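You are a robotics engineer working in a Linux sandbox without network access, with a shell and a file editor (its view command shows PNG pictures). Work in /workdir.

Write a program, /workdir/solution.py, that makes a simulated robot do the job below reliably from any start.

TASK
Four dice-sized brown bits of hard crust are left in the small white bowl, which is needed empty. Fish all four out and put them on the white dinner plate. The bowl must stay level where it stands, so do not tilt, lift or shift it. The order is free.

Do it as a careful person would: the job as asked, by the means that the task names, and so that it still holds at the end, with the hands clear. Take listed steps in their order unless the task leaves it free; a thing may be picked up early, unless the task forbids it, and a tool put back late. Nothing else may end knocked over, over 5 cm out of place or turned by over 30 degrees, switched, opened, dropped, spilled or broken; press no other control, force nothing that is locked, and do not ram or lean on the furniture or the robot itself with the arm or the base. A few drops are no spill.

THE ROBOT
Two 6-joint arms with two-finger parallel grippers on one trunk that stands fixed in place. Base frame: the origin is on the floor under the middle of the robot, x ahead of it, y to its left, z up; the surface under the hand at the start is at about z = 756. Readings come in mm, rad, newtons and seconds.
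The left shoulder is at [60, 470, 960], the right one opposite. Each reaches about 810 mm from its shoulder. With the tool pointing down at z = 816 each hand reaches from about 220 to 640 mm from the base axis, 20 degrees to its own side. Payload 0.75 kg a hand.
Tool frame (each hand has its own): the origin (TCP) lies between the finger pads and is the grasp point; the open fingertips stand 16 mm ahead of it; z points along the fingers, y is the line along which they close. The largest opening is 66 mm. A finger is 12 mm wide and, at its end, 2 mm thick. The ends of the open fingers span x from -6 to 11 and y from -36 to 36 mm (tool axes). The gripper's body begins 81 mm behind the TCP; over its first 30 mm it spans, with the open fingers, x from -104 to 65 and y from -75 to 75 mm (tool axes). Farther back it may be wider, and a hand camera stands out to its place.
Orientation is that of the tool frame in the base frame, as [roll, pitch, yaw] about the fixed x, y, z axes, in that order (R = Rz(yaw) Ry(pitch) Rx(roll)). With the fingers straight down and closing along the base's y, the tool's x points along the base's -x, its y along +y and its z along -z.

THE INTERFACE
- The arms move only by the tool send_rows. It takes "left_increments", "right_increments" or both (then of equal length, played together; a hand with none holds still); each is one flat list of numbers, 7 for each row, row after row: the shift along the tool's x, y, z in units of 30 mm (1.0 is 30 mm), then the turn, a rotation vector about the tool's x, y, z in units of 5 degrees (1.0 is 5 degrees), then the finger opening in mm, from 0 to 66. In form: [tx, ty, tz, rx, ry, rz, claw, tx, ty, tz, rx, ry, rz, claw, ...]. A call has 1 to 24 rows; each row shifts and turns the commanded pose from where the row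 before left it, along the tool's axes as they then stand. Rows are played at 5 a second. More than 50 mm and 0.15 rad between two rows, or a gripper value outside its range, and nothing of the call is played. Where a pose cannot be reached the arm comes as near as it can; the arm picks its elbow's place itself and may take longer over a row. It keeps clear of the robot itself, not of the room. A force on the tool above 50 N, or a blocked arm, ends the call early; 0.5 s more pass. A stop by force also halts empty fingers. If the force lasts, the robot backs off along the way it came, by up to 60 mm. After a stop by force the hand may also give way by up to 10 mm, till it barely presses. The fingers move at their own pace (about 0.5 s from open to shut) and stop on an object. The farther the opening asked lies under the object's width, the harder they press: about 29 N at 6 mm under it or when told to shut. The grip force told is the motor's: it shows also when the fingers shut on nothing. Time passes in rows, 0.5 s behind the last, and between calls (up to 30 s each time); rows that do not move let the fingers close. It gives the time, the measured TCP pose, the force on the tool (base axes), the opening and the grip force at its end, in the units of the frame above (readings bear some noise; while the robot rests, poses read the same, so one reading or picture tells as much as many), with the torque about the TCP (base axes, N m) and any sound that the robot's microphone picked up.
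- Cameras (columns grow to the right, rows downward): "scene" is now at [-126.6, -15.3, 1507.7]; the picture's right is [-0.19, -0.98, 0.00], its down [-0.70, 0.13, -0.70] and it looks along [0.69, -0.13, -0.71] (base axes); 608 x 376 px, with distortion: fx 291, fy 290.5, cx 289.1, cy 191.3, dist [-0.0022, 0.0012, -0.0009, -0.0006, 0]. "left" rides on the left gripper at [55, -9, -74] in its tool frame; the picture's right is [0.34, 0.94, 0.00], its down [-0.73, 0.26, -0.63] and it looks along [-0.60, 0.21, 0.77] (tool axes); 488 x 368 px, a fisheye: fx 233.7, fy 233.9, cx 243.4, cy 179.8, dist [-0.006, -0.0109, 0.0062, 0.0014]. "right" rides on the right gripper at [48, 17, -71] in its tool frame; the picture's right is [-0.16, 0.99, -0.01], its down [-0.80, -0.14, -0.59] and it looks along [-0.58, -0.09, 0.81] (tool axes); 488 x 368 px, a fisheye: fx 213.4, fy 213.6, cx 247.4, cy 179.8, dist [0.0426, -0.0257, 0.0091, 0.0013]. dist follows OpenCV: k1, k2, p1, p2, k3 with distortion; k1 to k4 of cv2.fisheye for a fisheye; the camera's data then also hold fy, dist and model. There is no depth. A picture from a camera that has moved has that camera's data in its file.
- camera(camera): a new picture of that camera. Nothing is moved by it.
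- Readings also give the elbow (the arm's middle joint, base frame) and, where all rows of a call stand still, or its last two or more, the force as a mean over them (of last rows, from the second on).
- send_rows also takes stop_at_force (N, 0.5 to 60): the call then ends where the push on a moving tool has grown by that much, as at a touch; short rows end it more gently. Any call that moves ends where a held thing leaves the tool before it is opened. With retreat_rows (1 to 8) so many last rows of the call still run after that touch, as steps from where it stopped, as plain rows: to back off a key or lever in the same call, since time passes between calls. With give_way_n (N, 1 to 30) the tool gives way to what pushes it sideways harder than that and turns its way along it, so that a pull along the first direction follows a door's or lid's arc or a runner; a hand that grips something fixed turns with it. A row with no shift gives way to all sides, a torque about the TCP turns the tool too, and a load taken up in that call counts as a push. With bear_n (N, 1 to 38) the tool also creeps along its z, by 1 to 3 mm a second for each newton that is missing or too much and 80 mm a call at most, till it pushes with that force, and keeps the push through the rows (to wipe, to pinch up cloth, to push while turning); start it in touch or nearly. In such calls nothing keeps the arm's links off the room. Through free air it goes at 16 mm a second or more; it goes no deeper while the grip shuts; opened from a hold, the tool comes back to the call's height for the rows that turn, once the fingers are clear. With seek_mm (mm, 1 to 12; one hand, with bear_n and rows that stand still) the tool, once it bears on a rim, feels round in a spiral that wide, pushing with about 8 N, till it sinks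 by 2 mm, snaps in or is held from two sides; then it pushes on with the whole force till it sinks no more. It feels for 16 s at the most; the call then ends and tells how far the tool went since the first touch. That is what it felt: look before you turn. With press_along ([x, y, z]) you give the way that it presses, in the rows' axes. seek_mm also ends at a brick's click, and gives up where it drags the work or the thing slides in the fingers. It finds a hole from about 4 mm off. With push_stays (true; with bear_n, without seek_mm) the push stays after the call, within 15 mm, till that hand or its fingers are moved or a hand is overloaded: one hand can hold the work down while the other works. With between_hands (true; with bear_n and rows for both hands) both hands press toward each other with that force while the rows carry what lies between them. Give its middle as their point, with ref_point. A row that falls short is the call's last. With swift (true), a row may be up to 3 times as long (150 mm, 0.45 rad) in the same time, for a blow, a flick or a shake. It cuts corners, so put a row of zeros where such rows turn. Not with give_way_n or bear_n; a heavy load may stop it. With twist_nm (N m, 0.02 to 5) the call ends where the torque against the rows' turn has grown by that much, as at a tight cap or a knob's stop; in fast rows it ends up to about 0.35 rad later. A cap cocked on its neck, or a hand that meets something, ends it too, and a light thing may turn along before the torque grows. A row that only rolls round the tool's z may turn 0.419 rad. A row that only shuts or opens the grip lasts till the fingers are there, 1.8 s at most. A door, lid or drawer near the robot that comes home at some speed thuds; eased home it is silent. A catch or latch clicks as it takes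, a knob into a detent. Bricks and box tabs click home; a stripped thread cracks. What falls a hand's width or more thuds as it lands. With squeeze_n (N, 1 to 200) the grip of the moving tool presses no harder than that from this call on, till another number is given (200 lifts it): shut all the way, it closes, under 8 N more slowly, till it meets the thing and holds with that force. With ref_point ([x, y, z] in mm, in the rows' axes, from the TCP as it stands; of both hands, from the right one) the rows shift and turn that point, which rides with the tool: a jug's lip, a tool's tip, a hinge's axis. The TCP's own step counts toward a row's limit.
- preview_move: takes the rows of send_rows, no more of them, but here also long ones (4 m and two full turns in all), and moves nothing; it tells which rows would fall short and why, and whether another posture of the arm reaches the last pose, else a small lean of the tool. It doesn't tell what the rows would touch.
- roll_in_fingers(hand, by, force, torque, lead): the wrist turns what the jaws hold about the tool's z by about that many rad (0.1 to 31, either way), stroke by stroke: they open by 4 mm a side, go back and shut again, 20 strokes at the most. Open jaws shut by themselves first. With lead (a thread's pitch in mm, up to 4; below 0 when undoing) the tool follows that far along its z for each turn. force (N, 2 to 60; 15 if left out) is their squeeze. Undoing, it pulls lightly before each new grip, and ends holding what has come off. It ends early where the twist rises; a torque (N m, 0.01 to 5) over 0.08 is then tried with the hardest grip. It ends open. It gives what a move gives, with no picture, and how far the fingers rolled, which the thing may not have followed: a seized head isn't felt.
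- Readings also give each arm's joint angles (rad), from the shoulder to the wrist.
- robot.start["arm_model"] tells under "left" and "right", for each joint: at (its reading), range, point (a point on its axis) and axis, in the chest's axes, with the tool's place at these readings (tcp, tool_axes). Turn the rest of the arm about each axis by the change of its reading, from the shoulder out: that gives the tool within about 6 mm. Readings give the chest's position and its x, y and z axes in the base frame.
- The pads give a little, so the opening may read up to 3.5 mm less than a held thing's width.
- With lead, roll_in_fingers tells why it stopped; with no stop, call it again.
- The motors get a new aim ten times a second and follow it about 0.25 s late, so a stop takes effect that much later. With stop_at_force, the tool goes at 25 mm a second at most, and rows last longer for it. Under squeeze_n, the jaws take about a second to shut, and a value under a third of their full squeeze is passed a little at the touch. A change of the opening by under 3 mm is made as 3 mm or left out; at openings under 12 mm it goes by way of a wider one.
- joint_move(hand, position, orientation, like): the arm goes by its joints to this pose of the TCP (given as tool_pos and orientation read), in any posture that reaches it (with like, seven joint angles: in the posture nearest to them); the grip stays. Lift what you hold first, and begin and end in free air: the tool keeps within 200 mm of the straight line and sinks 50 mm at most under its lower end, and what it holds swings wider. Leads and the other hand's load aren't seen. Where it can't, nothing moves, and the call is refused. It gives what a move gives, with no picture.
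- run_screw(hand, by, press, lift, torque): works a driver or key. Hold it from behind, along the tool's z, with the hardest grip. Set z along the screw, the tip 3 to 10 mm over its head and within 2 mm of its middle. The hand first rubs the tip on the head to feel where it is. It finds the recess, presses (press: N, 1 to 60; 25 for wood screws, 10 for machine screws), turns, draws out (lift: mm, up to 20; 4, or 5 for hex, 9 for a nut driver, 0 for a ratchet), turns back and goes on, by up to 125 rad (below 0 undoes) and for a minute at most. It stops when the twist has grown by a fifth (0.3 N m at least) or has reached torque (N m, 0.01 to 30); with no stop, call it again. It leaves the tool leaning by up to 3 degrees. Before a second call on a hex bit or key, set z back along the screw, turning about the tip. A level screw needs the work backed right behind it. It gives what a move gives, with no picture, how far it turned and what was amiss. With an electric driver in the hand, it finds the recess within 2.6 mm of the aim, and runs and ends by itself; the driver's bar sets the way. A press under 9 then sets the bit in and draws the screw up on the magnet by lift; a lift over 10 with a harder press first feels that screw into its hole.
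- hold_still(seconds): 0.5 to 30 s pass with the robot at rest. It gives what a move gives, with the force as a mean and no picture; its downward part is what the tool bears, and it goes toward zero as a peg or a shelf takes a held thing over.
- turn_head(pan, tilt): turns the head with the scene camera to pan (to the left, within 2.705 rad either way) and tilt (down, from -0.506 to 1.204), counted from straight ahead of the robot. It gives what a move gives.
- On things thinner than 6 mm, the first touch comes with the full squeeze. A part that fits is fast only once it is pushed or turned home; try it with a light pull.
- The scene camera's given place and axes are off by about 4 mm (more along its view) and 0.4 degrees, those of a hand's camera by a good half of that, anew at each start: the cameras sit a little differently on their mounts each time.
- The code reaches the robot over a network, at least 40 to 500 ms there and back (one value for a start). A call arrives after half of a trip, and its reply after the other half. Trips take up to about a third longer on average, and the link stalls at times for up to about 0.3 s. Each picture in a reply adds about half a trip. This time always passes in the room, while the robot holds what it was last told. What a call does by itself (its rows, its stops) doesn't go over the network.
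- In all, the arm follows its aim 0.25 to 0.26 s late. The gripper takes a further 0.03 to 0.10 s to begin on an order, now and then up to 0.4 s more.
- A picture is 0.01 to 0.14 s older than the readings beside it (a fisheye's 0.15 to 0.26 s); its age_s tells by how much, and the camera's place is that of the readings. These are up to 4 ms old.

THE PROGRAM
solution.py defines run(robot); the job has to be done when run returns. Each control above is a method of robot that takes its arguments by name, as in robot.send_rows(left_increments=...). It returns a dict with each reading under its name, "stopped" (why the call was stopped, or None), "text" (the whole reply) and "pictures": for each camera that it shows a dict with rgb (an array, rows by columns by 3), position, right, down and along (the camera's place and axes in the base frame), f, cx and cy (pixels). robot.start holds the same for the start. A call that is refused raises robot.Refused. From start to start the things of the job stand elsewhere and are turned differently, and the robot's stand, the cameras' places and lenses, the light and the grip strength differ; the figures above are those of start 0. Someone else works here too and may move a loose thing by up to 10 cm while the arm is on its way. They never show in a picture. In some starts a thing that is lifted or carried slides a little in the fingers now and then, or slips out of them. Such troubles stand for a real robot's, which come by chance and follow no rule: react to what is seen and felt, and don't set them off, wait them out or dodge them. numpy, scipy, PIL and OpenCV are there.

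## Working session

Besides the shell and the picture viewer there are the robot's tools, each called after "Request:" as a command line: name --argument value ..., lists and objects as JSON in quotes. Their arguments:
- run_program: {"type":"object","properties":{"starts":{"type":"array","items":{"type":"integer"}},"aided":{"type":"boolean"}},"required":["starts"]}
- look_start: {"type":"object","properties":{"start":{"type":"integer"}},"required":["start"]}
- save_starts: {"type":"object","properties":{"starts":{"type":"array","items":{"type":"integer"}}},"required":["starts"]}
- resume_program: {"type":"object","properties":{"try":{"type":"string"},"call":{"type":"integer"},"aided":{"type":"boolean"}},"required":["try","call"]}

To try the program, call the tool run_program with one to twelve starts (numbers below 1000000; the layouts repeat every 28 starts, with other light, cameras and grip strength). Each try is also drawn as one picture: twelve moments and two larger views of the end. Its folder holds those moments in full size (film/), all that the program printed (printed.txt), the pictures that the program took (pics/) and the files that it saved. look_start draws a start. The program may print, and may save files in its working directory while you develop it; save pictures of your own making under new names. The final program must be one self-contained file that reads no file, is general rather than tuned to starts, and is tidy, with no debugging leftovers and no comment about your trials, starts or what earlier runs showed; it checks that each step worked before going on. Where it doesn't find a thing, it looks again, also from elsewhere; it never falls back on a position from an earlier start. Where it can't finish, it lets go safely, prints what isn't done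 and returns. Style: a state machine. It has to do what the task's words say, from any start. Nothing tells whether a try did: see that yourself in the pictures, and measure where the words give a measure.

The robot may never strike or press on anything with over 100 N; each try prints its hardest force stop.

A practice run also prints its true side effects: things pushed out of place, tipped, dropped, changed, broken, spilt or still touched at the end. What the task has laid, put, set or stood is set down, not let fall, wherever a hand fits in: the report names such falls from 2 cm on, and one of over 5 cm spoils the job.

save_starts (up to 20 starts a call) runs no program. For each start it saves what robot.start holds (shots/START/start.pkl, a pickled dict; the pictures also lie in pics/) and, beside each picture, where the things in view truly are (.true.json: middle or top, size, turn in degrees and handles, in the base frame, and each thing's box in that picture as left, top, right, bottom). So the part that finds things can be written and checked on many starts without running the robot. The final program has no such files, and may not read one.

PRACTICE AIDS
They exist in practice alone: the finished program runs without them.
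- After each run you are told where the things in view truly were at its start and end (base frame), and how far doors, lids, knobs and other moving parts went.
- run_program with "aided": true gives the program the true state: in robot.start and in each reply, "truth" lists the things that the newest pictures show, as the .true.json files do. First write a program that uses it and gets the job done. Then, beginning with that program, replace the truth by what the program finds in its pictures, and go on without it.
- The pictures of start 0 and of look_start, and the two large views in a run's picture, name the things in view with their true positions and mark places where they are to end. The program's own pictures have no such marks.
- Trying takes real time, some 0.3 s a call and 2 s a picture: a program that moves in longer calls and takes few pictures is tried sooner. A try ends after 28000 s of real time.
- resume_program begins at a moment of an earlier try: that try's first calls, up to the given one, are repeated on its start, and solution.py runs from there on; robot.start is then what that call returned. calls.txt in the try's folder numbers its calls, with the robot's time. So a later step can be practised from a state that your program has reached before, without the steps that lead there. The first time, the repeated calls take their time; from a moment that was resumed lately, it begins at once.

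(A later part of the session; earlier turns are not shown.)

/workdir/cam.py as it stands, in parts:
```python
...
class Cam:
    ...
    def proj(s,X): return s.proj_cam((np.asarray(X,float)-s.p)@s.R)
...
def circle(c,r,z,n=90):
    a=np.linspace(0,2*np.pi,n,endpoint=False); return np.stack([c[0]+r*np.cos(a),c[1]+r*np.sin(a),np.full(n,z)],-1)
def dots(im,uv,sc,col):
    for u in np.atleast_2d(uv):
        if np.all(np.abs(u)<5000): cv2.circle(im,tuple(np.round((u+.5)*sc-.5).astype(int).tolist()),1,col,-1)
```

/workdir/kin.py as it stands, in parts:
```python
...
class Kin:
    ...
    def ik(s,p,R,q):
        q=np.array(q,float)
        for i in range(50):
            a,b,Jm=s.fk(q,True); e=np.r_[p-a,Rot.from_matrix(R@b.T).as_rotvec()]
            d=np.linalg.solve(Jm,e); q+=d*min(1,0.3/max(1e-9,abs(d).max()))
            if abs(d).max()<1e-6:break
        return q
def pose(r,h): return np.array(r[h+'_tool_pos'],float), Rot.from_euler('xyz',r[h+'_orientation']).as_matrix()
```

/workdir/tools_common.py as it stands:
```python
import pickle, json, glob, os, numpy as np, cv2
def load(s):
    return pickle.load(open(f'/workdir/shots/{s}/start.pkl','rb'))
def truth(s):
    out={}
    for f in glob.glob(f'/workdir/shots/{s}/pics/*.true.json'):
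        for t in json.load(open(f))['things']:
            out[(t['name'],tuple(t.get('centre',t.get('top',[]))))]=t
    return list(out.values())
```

```bash
cd /workdir; python3 -c "
from tools_common import *
for s in range(28):
    T=truth(s)
    if not T: continue
    b=[t for t in T if t['name']=='small bowl'][0]; p=[t for t in T if t['name']=='dinner plate'][0]
    C=[t for t in T if 'crumb' in t['name']]
    out=[]
    for t in C:
        d=np.array(t['centre'][:2])-b['centre'][:2]
        a=(t['yaw']-np.degrees(np.arctan2(d[1],d[0]))+90)%180-90
        out.append('%4.1f/%4d'%(np.linalg.norm(d),a))
    P=np.array([t['centre'][:2] for t in C]); D=np.linalg.norm(P[:,None]-P,axis=2)+np.eye(len(P))*99
    dl=[int(np.hypot(o['centre'][0]-60,o['centre'][1]-y)) for y in (470,-470) for o in (b,p)]
    lev=[t for t in T if t['name']=='badge press lever']
    print(s,b['size'],out,'mind %.0f'%D.min(),dl,'b-p',int(np.hypot(*(np.array(b['centre'])-p['centre'])[:2])), 'floor',C[0]['foot_top_z'][0]-b['foot_top_z'][0],'table',b['foot_top_z'][0],[ (np.array(l['handles'][0])-p['centre'], int(np.hypot(*(np.array(l['handles'][0])-b['centre'])[:2]))) for l in lev if 'handles' in l])
"
```

```text
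0 [144.0, 137.0, 62.0] ['26.9/ -83', '22.6/ -14', '30.4/ -41', '25.5/ -54'] mind 24 [527, 583, 549, 805] b-p 278 floor 5.0 table 756.0 [(array([ -48., -181.,  210.]), 188)]
1 [134.0, 128.0, 58.0] ['33.0/ -38', '18.0/   1', '36.1/ -80'] mind 40 [364, 569, 1113, 1334] b-p 230 floor 4.0 table 758.0 []
2 [131.0, 125.0, 57.0] ['39.1/ -44', '21.8/ -28', '34.2/  79', '30.4/  14'] mind 35 [648, 883, 432, 452] b-p 243 floor 3.0 table 763.0 [(array([-151.,  -90.,  210.]), 272)]
3 [139.0, 132.0, 60.0] ['26.9/ -78', '42.0/ -11', '37.6/  25', '22.2/  39'] mind 33 [1225, 1480, 412, 647] b-p 257 floor 4.0 table 762.0 []
4 [148.0, 141.0, 64.0] ['26.9/  18', '29.1/ -33', '35.2/  86', '37.1/ -25'] mind 33 [633, 902, 495, 561] b-p 280 floor 4.0 table 759.0 [(array([-162.,  -90.,  210.]), 277)]
5 [137.0, 130.0, 59.0] ['20.6/  47', '37.3/  15', '34.7/ -59', '36.6/  85'] mind 37 [425, 574, 686, 825] b-p 217 floor 4.0 table 769.0 [(array([ -53., -192.,  210.]), 226)]
6 [139.0, 132.0, 60.0] ['38.0/  63', '21.5/  86', '19.3/  21', '25.1/ -34'] mind 32 [485, 624, 686, 847] b-p 213 floor 4.0 table 752.0 [(array([ -40., -175.,  209.]), 209)]
7 [133.0, 126.0, 57.0] ['20.2/ -51', '19.2/  16', '21.3/  27', '33.8/ -40'] mind 25 [437, 589, 638, 760] b-p 221 floor 4.0 table 757.0 [(array([ -40., -180.,  209.]), 249)]
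8 [136.0, 130.0, 59.0] ['33.0/ -34', '26.9/ -64', '20.1/  18', '34.0/  78'] mind 29 [522, 690, 715, 866] b-p 216 floor 4.0 table 768.0 [(array([ -75., -194.,  210.]), 224)]
9 [134.0, 127.0, 58.0] ['32.6/  20', '28.0/ -86'] mind 33 [441, 644, 1257, 1488] b-p 230 floor 3.0 table 760.0 []
10 [137.0, 130.0, 59.0] ['17.2/ -53', '26.1/  48', '37.5/ -56', '35.8/ -40'] mind 36 [543, 669, 635, 845] b-p 244 floor 4.0 table 766.0 [(array([-142., -186.,  210.]), 134)]
11 [136.0, 129.0, 59.0] ['21.5/  46', '32.0/  46', '37.7/  60', '38.6/ -24'] mind 30 [473, 631, 662, 843] b-p 247 floor 4.0 table 757.0 [(array([ -68., -204.,  209.]), 231)]
12 [141.0, 134.0, 61.0] ['23.8/  65', '23.4/  38', '37.5/  13', '36.7/ -18'] mind 35 [741, 964, 367, 489] b-p 254 floor 4.0 table 758.0 [(array([-176.,  -61.,  210.]), 209)]
14 [136.0, 129.0, 58.0] ['38.8/ -32', '35.8/  26', '34.7/  15', '22.5/ -62'] mind 36 [432, 584, 744, 914] b-p 223 floor 3.0 table 759.0 [(array([ -60., -211.,  211.]), 209)]
15 [130.0, 123.0, 56.0] ['38.9/ -32', '32.6/  75', '20.2/ -11', '31.6/ -75'] mind 41 [434, 604, 707, 878] b-p 244 floor 4.0 table 767.0 [(array([ -42., -194.,  209.]), 244)]
16 [135.0, 128.0, 58.0] ['36.7/ -32', '37.5/ -41', '34.8/  30', '25.1/  40'] mind 39 [451, 597, 721, 914] b-p 238 floor 3.0 table 751.0 [(array([ -64., -180.,  209.]), 183)]
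17 [137.0, 130.0, 59.0] ['33.1/ -81', '24.1/  84', '41.6/  55', '31.8/ -70'] mind 38 [416, 519, 690, 856] b-p 207 floor 4.0 table 765.0 [(array([  11., -170.,  209.]), 216)]
18 [137.0, 131.0, 59.0] ['30.5/ -77', '27.7/  60', '37.2/ -42', '16.6/ -35'] mind 31 [388, 580, 706, 835] b-p 246 floor 4.0 table 767.0 [(array([ -20., -187.,  210.]), 288)]
19 [137.0, 131.0, 59.0] ['18.2/  31', '34.7/ -56', '24.1/ -46', '18.8/ -39'] mind 29 [482, 543, 648, 903] b-p 266 floor 4.0 table 754.0 [(array([ -22., -168.,  210.]), 177)]
20 [131.0, 125.0, 57.0] ['24.8/ -25', '31.1/  23', '31.9/  18', '40.4/  -3'] mind 38 [421, 604, 727, 896] b-p 248 floor 4.0 table 766.0 [(array([ -35., -179.,  210.]), 247)]
21 [132.0, 125.0, 57.0] ['29.7/  59', '39.7/  36', '31.0/  82', '28.6/  29'] mind 38 [471, 583, 633, 885] b-p 286 floor 4.0 table 756.0 [(array([ -38., -195.,  209.]), 217)]
22 [136.0, 130.0, 59.0] ['32.6/  58', '21.2/  20', '31.9/ -24', '31.3/ -76'] mind 34 [521, 596, 591, 819] b-p 251 floor 4.0 table 752.0 [(array([ -35., -169.,  210.]), 186)]
23 [148.0, 141.0, 64.0] ['25.5/ -77', '21.5/ -43', '18.6/  59', '35.6/  84'] mind 33 [428, 619, 682, 806] b-p 240 floor 5.0 table 753.0 [(array([ -36., -169.,  210.]), 270)]
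24 [144.0, 137.0, 62.0] ['35.4/ -26', '30.4/  70', '34.0/   4', '18.0/ -16'] mind 34 [484, 597, 632, 916] b-p 310 floor 4.0 table 765.0 [(array([ -82., -222.,  210.]), 185)]
25 [148.0, 141.0, 64.0] ['17.0/  11', '25.0/  42', '35.0/  33', '29.0/ -56'] mind 28 [699, 937, 438, 539] b-p 259 floor 5.0 table 764.0 [(array([-182.,  -98.,  210.]), 254)]
26 [148.0, 141.0, 64.0] ['38.4/  30', '17.0/  32', '34.4/ -16', '23.0/  24'] mind 30 [418, 588, 691, 931] b-p 297 floor 5.0 table 769.0 [(array([ -99., -243.,  209.]), 216)]
27 [146.0, 139.0, 63.0] ['38.6/  88', '17.5/ -11', '29.0/  19', '30.6/   4'] mind 38 [432, 566, 638, 815] b-p 246 floor 4.0 table 758.0 [(array([ -47., -182.,  210.]), 223)]
```

```bash
cd /workdir; cat > exp3.py <<'E'
import pickle
LOG=[]
np.set_printoptions(suppress=True,linewidth=200)
class Arm:
    def __init__(s,robot,h):
        s.robot=robot; s.h=h; s.p,s.R=pose(robot.start,h); s.claw=66; s.K=Kin(robot.start,h)
    def move(s,p,R=None,claw=None,step=25,turn=0.12,hold=0,tag='',**kw):
        R=s.R if R is None else R
        if claw is not None: s.claw=claw
        p=np.array(p,float)
        rv=Rot.from_matrix(s.R.T@R).as_rotvec()
        n=int(max(1,np.ceil(np.linalg.norm(p-s.p)/step),np.ceil(np.linalg.norm(rv)/turn)))
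        rows=[]; d=(p-s.p)/n; Rc=s.R
        for i in range(n):
            rows.append(list(Rc.T@d/30)+list(np.degrees(rv/n)/5)+[s.claw]); Rc=Rc@Rot.from_rotvec(rv/n).as_matrix()
        rows+=[[0]*6+[s.claw]]*hold
        for i in range(0,len(rows),24):
            r=s.robot.send_rows(**{s.h+'_increments':[float(v) for row in rows[i:i+24] for v in row]},**kw)
        s.p,s.R=p,R
        mp,mR=pose(r,s.h); q=np.array(r[s.h+'_joint angles'])[J]
        if tag: print(tag,'t',r['clock'],'cmd',p.round(1),'err',(mp-p).round(1),'lag',((s.K.ik(mp,mR,q)-s.K.ik(p,R,q))*1000).round(1),r['stopped'],[k for k in r if 'reach' in k])
        Arm.r=r
        return r
def down(yaw): return Rot.from_euler('z',yaw,degrees=True).as_matrix()@np.diag([-1.,1,-1])
def run(robot):
    a=Arm(robot,'left'); o=Arm(robot,'right')
    def pic(tag,c):
        r=robot.camera(camera=c); LOG.append(dict(tag=tag,pic=r['pictures'][c],r=Arm.r))
    def Y(d): return Rot.from_euler('y',d,degrees=True).as_matrix()
    try:
        o.move([260,-300,1060],down(35))
        P=np.array([320,40,900.]); R=down(-60)
        def probe(tag):
            a.move(P+[0,0,60],R); a.move(P,R,step=15,tag=tag); a.move(P,R,hold=3,tag='   hold')
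        a.move(a.p,R,turn=0.05); probe('first'); probe('again')
        a.move(P+[0,0,60]); a.move(P+[0,100,100],down(0)); a.move(a.p,R); probe('yaw+shift')
        a.move(P+[0,0,60]); a.move(P+[0,100,100],R@Y(-25)); a.move(a.p,R); probe('pitch+shift')
        a.move(P+[0,0,60]); o.move(o.p+[0,0,10]); probe('other moved while up')
        o.move(o.p+[0,0,10]); probe('other moved while down')
        a.move(P+[0,0,60]); robot.hold_still(seconds=1); probe('hold_still while up')
        a.move(P+[0,0,60]); robot.turn_head(pan=0,tilt=.8); probe('head while up')
        a.move(P+[0,0,160],step=48); probe('fast')
        a.move([330,60,1010],down(63))
        u=np.array([270,530])/np.hypot(270,530)
        o.move([*(np.array([60,-470])+u*340),1060],down(63)@Y(-50))
        o.move([*(np.array([60,-470])+u*455),1090],down(63)@Y(-80),tag='view')
        for yaw,c in ((63,66),(63,24),(63,0),(18,24),(-27,24),(-72,24),(-117,24),(-117,66)):
            a.move(a.p,down(yaw),claw=c,hold=3); pic(f'{yaw}_{c}','right')
        pic('scene','scene')
    finally:
        pickle.dump(LOG,open('log.pkl','wb'))
E
cat kin.py exp3.py > solution.py
```

```text
(no output)
```

Request:
run_program --starts '[0]' --aided true

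```text
start 0: the program ran to its end; ended at 93 s after 63 calls; force stops 0; side effects: none; picture: runs/005_start0/film.png
truly, at the start (base frame, mm): crumb of crust middle [342.0, -6.0, 764.0], turned -128.0 degrees; dinner plate middle [557.0, 164.0, 768.0], turned 92.0 degrees; crumb of crust middle [345.0, 18.0, 765.0], turned 178.0 degrees; crumb of crust middle [301.0, -8.0, 764.0], turned -178.0 degrees; crumb of crust middle [305.0, 31.0, 764.0], turned -99.0 degrees; small bowl middle [323.0, 13.0, 787.0], turned 81.0 degrees; nail polish cap middle [476.0, -203.0, 813.0], turned -133.0 degrees; badge press lever middle [571.0, -17.0, 873.0], turned to -0.0 degrees (shut 0.0, open 21.0); nail polish bottle middle [476.0, -203.0, 779.0], turned -133.0 degrees; badge blank middle [520.0, -137.0, 761.0], turned -16.0 degrees; gel polish cap middle [585.0, -186.0, 813.0], turned -80.0 degrees; gel polish bottle middle [585.0, -186.0, 779.0], turned -80.0 degrees; top coat cap middle [586.0, -264.0, 813.0], turned -53.0 degrees; badge blank middle [597.0, -117.0, 761.0], turned -106.0 degrees; blank coaster middle [413.0, 299.0, 759.0], turned 113.0 degrees; badge press middle [614.0, -17.0, 826.0], turned -90.0 degrees
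truly, at the end (base frame, mm): crumb of crust middle [342.0, -6.0, 764.0], turned -128.0 degrees; dinner plate middle [557.0, 164.0, 768.0], turned 92.0 degrees; crumb of crust middle [345.0, 18.0, 765.0], turned 178.0 degrees; crumb of crust middle [301.0, -8.0, 764.0], turned -178.0 degrees; crumb of crust middle [305.0, 31.0, 764.0], turned -99.0 degrees; small bowl middle [323.0, 13.0, 787.0], turned 81.0 degrees; badge press lever middle [571.0, -17.0, 873.0], turned to -0.0 degrees (shut 0.0, open 21.0); blank coaster middle [413.0, 299.0, 759.0], turned 113.0 degrees; nail polish cap middle [476.0, -203.0, 813.0], turned -133.0 degrees; badge blank middle [520.0, -137.0, 761.0], turned -16.0 degrees; badge press middle [614.0, -17.0, 826.0], turned -90.0 degrees; nail polish bottle middle [476.0, -203.0, 779.0], turned -133.0 degrees; badge blank middle [597.0, -117.0, 761.0], turned -106.0 degrees; gel polish bottle middle [585.0, -186.0, 779.0], turned -80.0 degrees; eraser middle [352.0, 422.0, 767.0], turned -60.0 degrees; heat press start button middle [702.0, 179.0, 773.0], slid to -0.0 (shut 0.0, open 2.0)
truly, parts that move: badge press lever turns from 0 (shut) to 21 (open) degrees: -0 at the start, -0 to -0 on the way, -0 at the end; label maker z key slides from 0 (shut) to 2 (open) mm: -0 at the start, -0 to -0 on the way, -0 at the end; label maker x key slides from 0 (shut) to 2 (open) mm: -0 at the start, -0 to -0 on the way, -0 at the end; label maker c key slides from 0 (shut) to 2 (open) mm: -0 at the start, -0 to -0 on the way, -0 at the end; label maker a key slides from 0 (shut) to 2 (open) mm: -0 at the start, -0 to -0 on the way, -0 at the end; label maker v key slides from 0 (shut) to 2 (open) mm: -0 at the start, -0 to -0 on the way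, -0 at the end; heat press start button slides from 0 (shut) to 2 (open) mm: -0 at the start, -0 to -0 on the way, -0 at the end
first t 10.9 cmd [320.  40. 900.] err [ 2.7 -1.2  7. ] lag [ -2.8  -4.4 -16.4  -1.4  11.8  -2.8] None []
   hold t 12.4 cmd [320.  40. 900.] err [ 2.7 -1.3  6.8] lag [ -2.7  -3.9 -16.6  -1.4  11.5  -2.7] None []
again t 15.0 cmd [320.  40. 900.] err [ 2.7 -1.7  6.7] lag [ -2.3  -4.  -16.1  -1.4   9.1  -2.3] None []
   hold t 16.5 cmd [320.  40. 900.] err [ 2.7 -1.7  6.5] lag [ -2.3  -3.9 -15.7  -1.4   8.5  -2.3] None []
yaw+shift t 25.7 cmd [320.  40. 900.] err [ 2.7 -0.1  7.2] lag [ -3.1  -6.6 -13.3  -3.5  12.9  -2.6] None []
   hold t 27.1 cmd [320.  40. 900.] err [ 2.7 -0.1  6.9] lag [ -3.1  -6.3 -12.8  -3.5  12.   -2.6] None []
pitch+shift t 34.6 cmd [320.  40. 900.] err [ 2.2 -1.5  6.9] lag [ -0.8  -4.4 -16.2  -3.5  11.5   1.7] None []
   hold t 36.0 cmd [320.  40. 900.] err [ 2.2 -1.5  6.6] lag [ -0.8  -4.1 -15.6  -3.5  10.7   1.7] None []
other moved while up t 40.4 cmd [320.  40. 900.] err [ 2.5 -2.5  7. ] lag [ -0.3  -0.8 -22.8  -3.5  14.5   2.2] None []
   hold t 41.8 cmd [320.  40. 900.] err [ 2.5 -2.6  6.6] lag [ -0.2  -0.1 -22.6  -3.5  13.6   2.3] None []
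other moved while down t 45.4 cmd [320.  40. 900.] err [ 2.  -1.6  6. ] lag [ -0.4  -0.7 -19.5  -3.6  15.1   2.1] None []
   hold t 46.8 cmd [320.  40. 900.] err [ 2.  -1.6  5.8] lag [ -0.4  -0.5 -19.1  -3.6  14.6   2.1] None []
hold_still while up t 52.0 cmd [320.  40. 900.] err [1.  0.1 4.9] lag [-0.4 -6.1 -6.3 -3.6  8.4  2.1] None []
   hold t 53.5 cmd [320.  40. 900.] err [1.  0.  4.7] lag [-0.3 -7.1 -4.  -3.6  5.   2.2] None []
head while up t 58.3 cmd [320.  40. 900.] err [ 1.6 -0.9  7.6] lag [ -0.4  -8.  -12.3  -3.5  11.2   2.1] None []
   hold t 59.8 cmd [320.  40. 900.] err [ 1.3 -0.8  6.7] lag [-0.  -8.1 -9.1 -3.5  8.1  2.5] None []
fast t 64.1 cmd [320.  40. 900.] err [ 2.1 -2.   6.5] lag [ -0.2  -2.6 -17.8  -3.5  11.4   2.3] None []
   hold t 65.5 cmd [320.  40. 900.] err [ 2.1 -2.   5.7] lag [ -0.2  -1.9 -16.4  -3.5   9.2   2.4] None []
view t 74.0 cmd [ 266.5  -64.6 1090. ] err [-2.2 -5.9  0.7] lag [ -1.  -23.3  16.    4.1  12.4 -11.3] None []
```

```bash
cd /workdir; d=$(ls -d runs/* | tail -1); echo $d; cut -c1-250 $d/printed.txt; python3 -c "
from tools_common import *
L=pickle.load(open('$d/log.pkl','rb'))
ims=[cv2.putText(e['pic']['rgb'].copy(),e['tag'],(5,25),0,0.7,(255,255,0),2) for e in L[:-1]]
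cv2.imwrite('pics/a.png',np.vstack([np.hstack(ims[i:i+4]) for i in range(0,len(ims),4)])[...,::-1])
"
```

```text
runs/005_start0
first t 10.9 cmd [320.  40. 900.] err [ 2.7 -1.2  7. ] lag [ -2.8  -4.4 -16.4  -1.4  11.8  -2.8] None []
   hold t 12.4 cmd [320.  40. 900.] err [ 2.7 -1.3  6.8] lag [ -2.7  -3.9 -16.6  -1.4  11.5  -2.7] None []
again t 15.0 cmd [320.  40. 900.] err [ 2.7 -1.7  6.7] lag [ -2.3  -4.  -16.1  -1.4   9.1  -2.3] None []
   hold t 16.5 cmd [320.  40. 900.] err [ 2.7 -1.7  6.5] lag [ -2.3  -3.9 -15.7  -1.4   8.5  -2.3] None []
yaw+shift t 25.7 cmd [320.  40. 900.] err [ 2.7 -0.1  7.2] lag [ -3.1  -6.6 -13.3  -3.5  12.9  -2.6] None []
   hold t 27.1 cmd [320.  40. 900.] err [ 2.7 -0.1  6.9] lag [ -3.1  -6.3 -12.8  -3.5  12.   -2.6] None []
pitch+shift t 34.6 cmd [320.  40. 900.] err [ 2.2 -1.5  6.9] lag [ -0.8  -4.4 -16.2  -3.5  11.5   1.7] None []
   hold t 36.0 cmd [320.  40. 900.] err [ 2.2 -1.5  6.6] lag [ -0.8  -4.1 -15.6  -3.5  10.7   1.7] None []
other moved while up t 40.4 cmd [320.  40. 900.] err [ 2.5 -2.5  7. ] lag [ -0.3  -0.8 -22.8  -3.5  14.5   2.2] None []
   hold t 41.8 cmd [320.  40. 900.] err [ 2.5 -2.6  6.6] lag [ -0.2  -0.1 -22.6  -3.5  13.6   2.3] None []
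other moved while down t 45.4 cmd [320.  40. 900.] err [ 2.  -1.6  6. ] lag [ -0.4  -0.7 -19.5  -3.6  15.1   2.1] None []
   hold t 46.8 cmd [320.  40. 900.] err [ 2.  -1.6  5.8] lag [ -0.4  -0.5 -19.1  -3.6  14.6   2.1] None []
hold_still while up t 52.0 cmd [320.  40. 900.] err [1.  0.1 4.9] lag [-0.4 -6.1 -6.3 -3.6  8.4  2.1] None []
   hold t 53.5 cmd [320.  40. 900.] err [1.  0.  4.7] lag [-0.3 -7.1 -4.  -3.6  5.   2.2] None []
head while up t 58.3 cmd [320.  40. 900.] err [ 1.6 -0.9  7.6] lag [ -0.4  -8.  -12.3  -3.5  11.2   2.1] None []
   hold t 59.8 cmd [320.  40. 900.] err [ 1.3 -0.8  6.7] lag [-0.  -8.1 -9.1 -3.5  8.1  2.5] None []
fast t 64.1 cmd [320.  40. 900.] err [ 2.1 -2.   6.5] lag [ -0.2  -2.6 -17.8  -3.5  11.4   2.3] None []
   hold t 65.5 cmd [320.  40. 900.] err [ 2.1 -2.   5.7] lag [ -0.2  -1.9 -16.4  -3.5   9.2   2.4] None []
view t 74.0 cmd [ 266.5  -64.6 1090. ] err [-2.2 -5.9  0.7] lag [ -1.  -23.3  16.    4.1  12.4 -11.3] None []
```

View /workdir/pics/a.png

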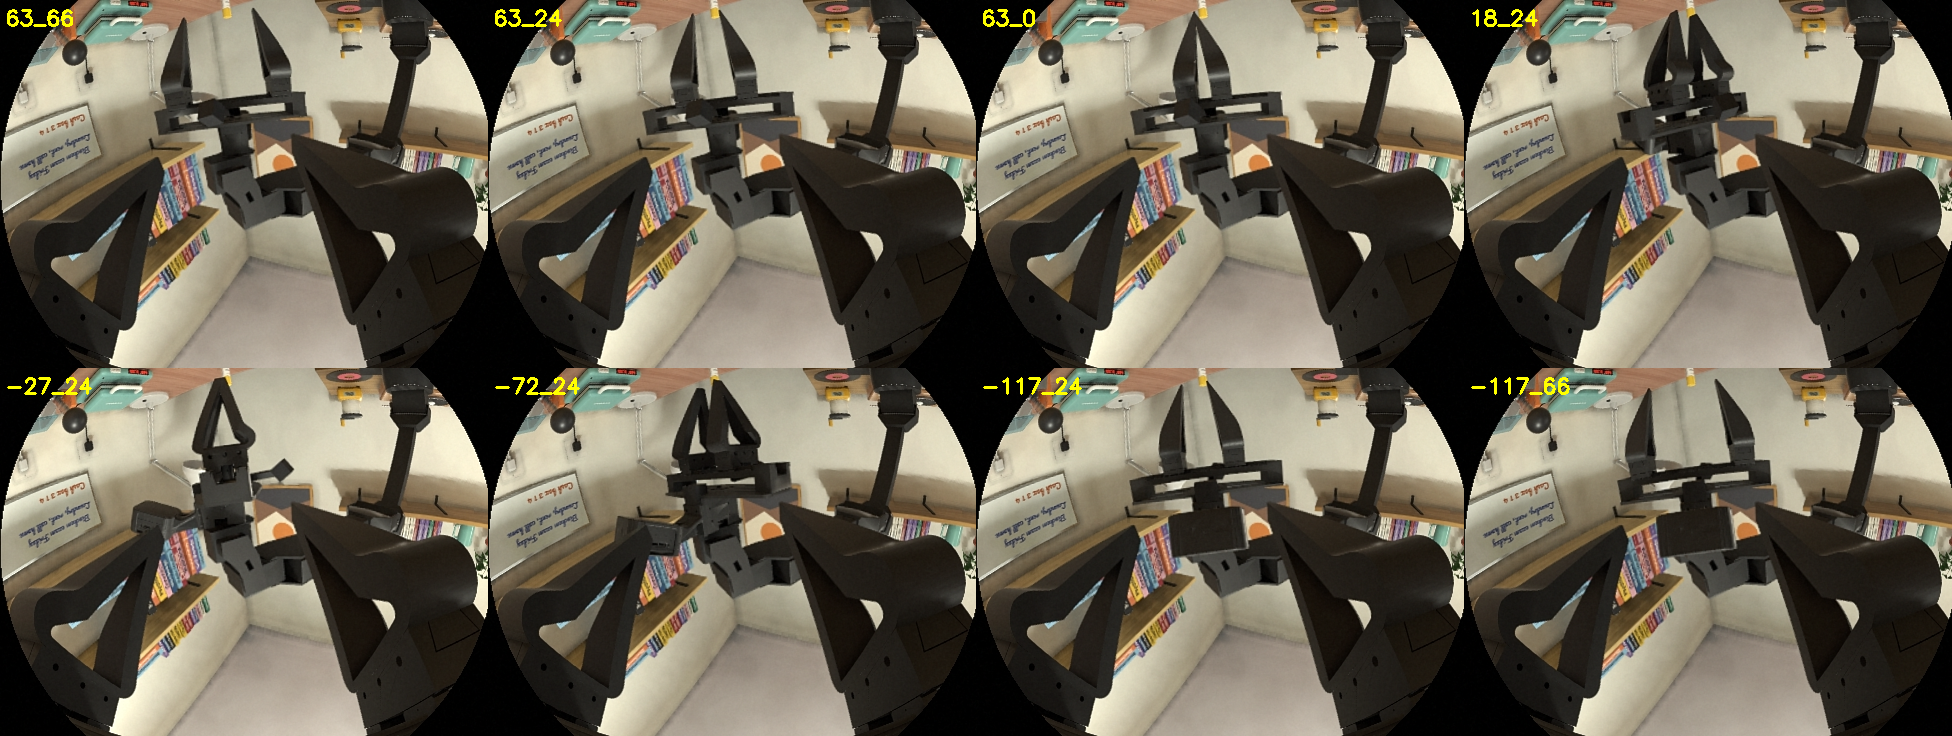

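```bash
cd /workdir; python3 -c "
from tools_common import *; from kin import *; from cam import *
L=pickle.load(open('runs/005_start0/log.pkl','rb'))
ims=[]
for e in L:
    if e['tag'] not in ('63_66','63_0','-27_24','-117_66'): continue
    c=Cam(e['pic']); p,R=pose(e['r'],'left'); sc=4
    a,z=np.meshgrid(np.arange(-120*sc,110*sc)/sc,np.arange(-150*sc,40*sc)/sc)
    X=np.stack([a,0*a+(-22 if (R.T@(c.p-p))[1]<0 else 22),z],-1) if e['tag']=='-27_24' else np.stack([0*a,a,z],-1)
    print(e['tag'],R.T@(c.p-p))
    uv=c.proj(X@R.T+p).astype(np.float32); im=cv2.remap(c.rgb,uv[...,0],uv[...,1],cv2.INTER_CUBIC); im=(255*(im/255)**.6).astype(np.uint8)
    for v in range(-150,120,10):
        col=(255,0,0) if v%50==0 else (0,200,255); o=im.copy()
        cv2.line(o,((v+120)*sc,0),((v+120)*sc,999),col,1); cv2.line(o,(0,(v+150)*sc),(999,(v+150)*sc),col,1); im=cv2.addWeighted(im,.6,o,.4,0)
    ims.append(im)
cv2.imwrite('pics/a.png',np.vstack([np.hstack(ims[i:i+2]) for i in range(0,len(ims),2)])[...,::-1])
"
```

```text
63_66 [222.42290696  16.53912836 -62.64940296]
63_0 [222.33118482  17.12066234 -62.63335516]
-27_24 [  18.87033082 -222.72619478  -61.87966364]
-117_66 [-222.59176437  -17.86383157  -61.52861087]
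```

View /workdir/pics/a.png

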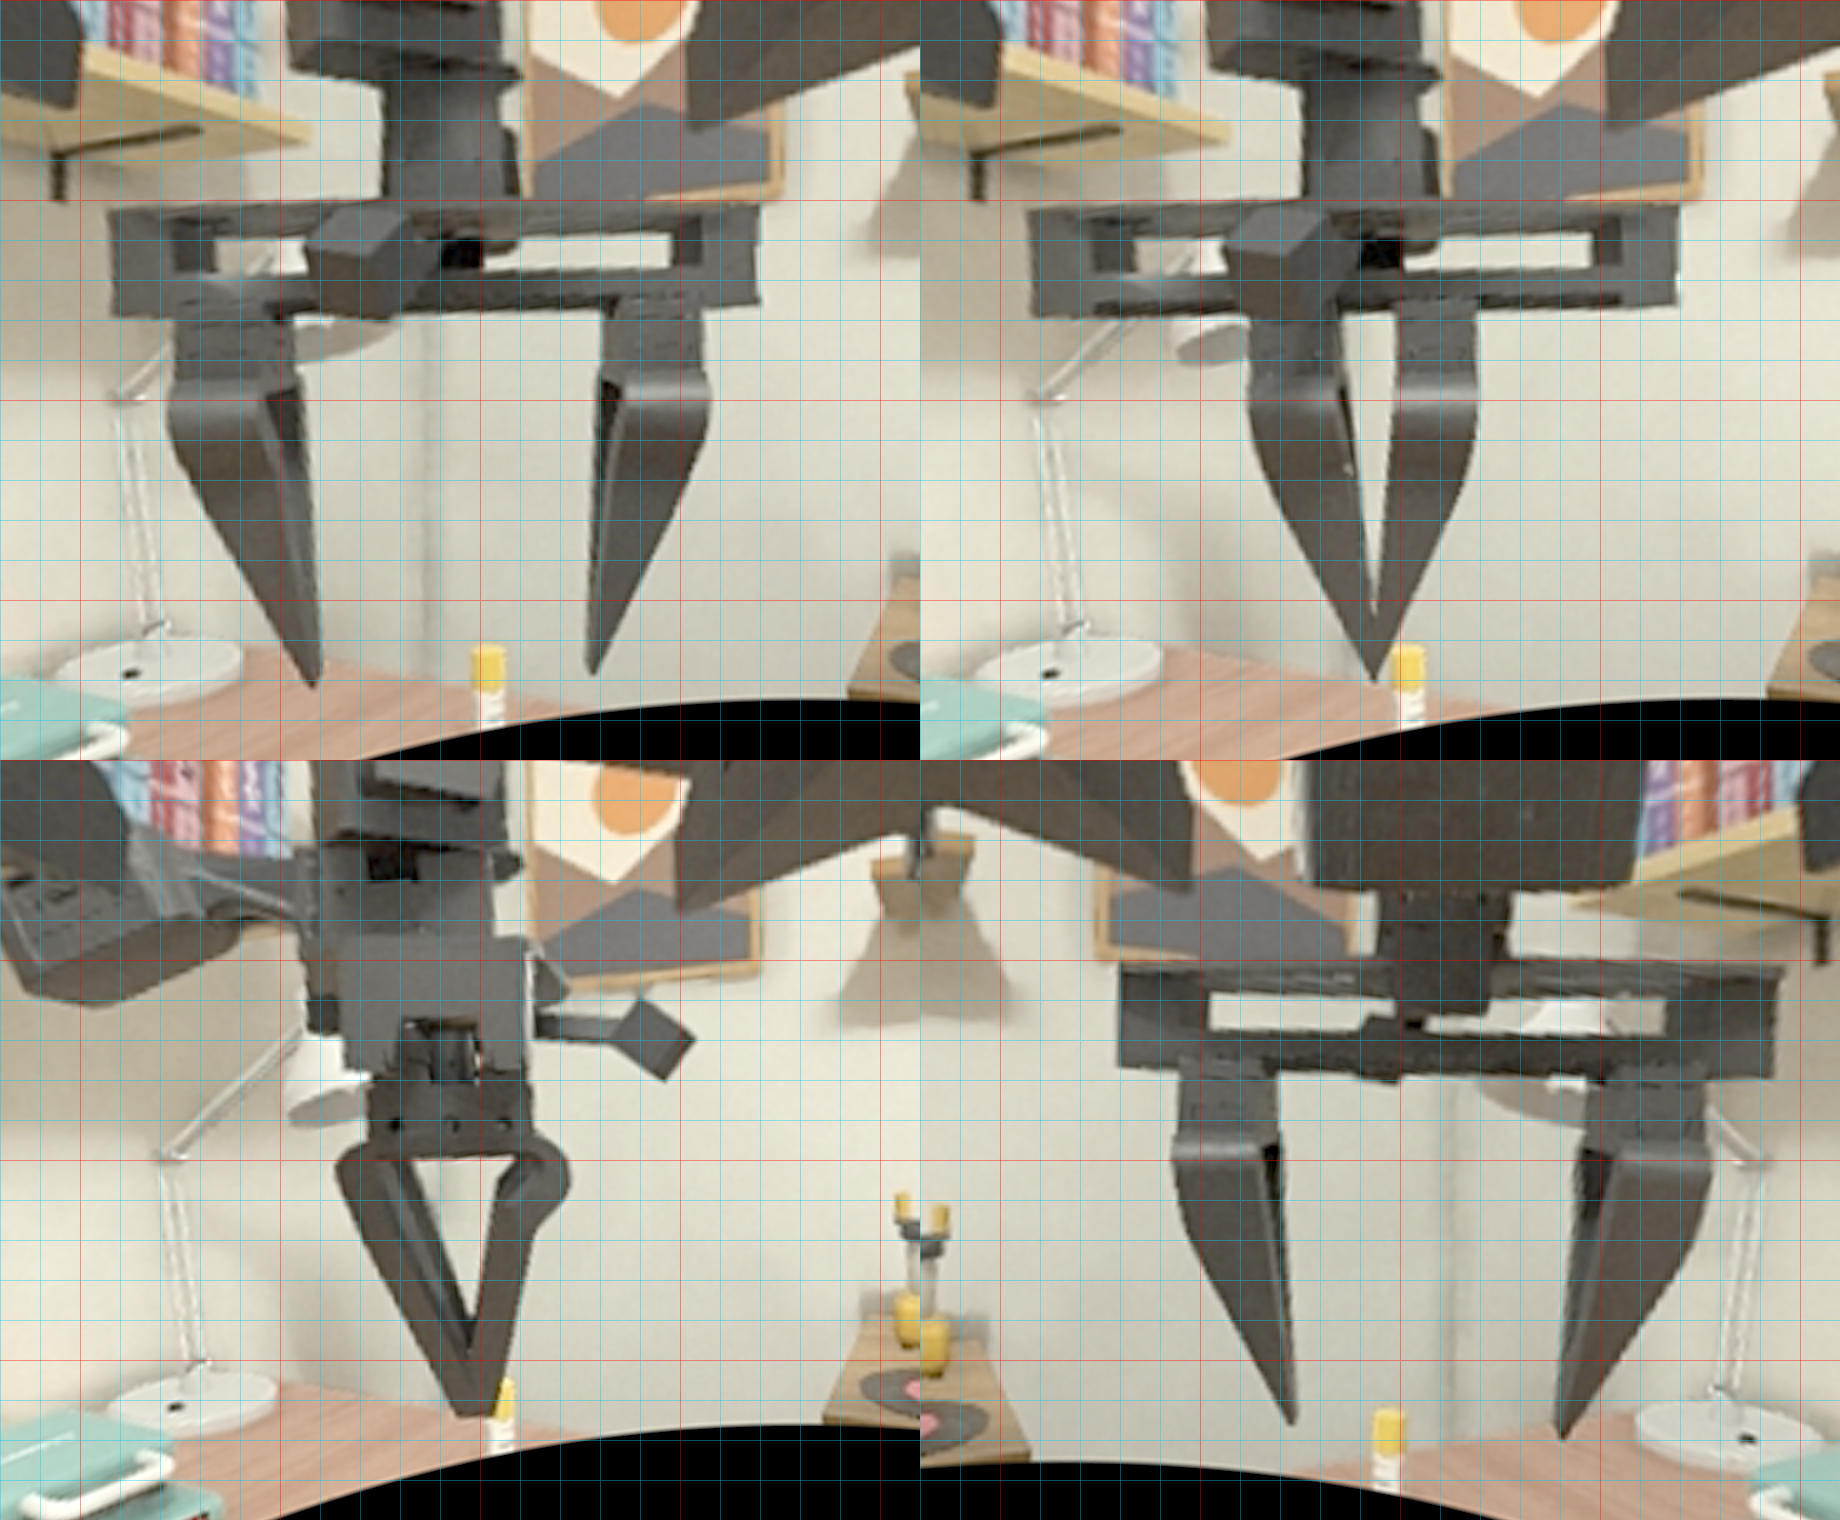

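```bash
cd /workdir; python3 -c "
from tools_common import *; from cam import *
ims=[]
for s in [0,1,2,3,8,9,10,12,14,16,20,25,29,31,37]:
    d=load(s); T=truth(s); c=Cam(d['pictures']['scene'])
    b=[t for t in T if t['name']=='small bowl'][0]; p=[t for t in T if t['name']=='dinner plate'][0]
    m=c.proj((np.array(b['centre'])+p['centre'])/2).astype(int); sc=2.4
    L=np.log(c.rgb.astype(np.float32)+8); w=L[...,2]-(L[...,0]+L[...,1])/2
    im=cv2.resize(c.rgb,None,fx=sc,fy=sc,interpolation=cv2.INTER_CUBIC); wi=cv2.resize(np.clip(w*300+220,0,255).astype(np.uint8),None,fx=sc,fy=sc)[...,None].repeat(3,2)
    for t in (b,p): dots(wi,c.proj(circle(t['centre'],t['size'][0]/2,t['foot_top_z'][1],24)),sc,(255,0,0))
    x,y=(m*sc).astype(int); 
    f=lambda i: cv2.copyMakeBorder(i,200,200,200,200,0)[y+40:y+360,x+40:x+360]
    ims.append(np.hstack([cv2.putText(f(im).copy(),str(s),(5,25),0,0.7,(255,255,0),2),f(wi)]))
cv2.imwrite('pics/a.png',np.vstack([np.hstack(ims[i:i+3]) for i in range(0,len(ims),3)])[...,::-1])
"
```

```text
(no output)
```

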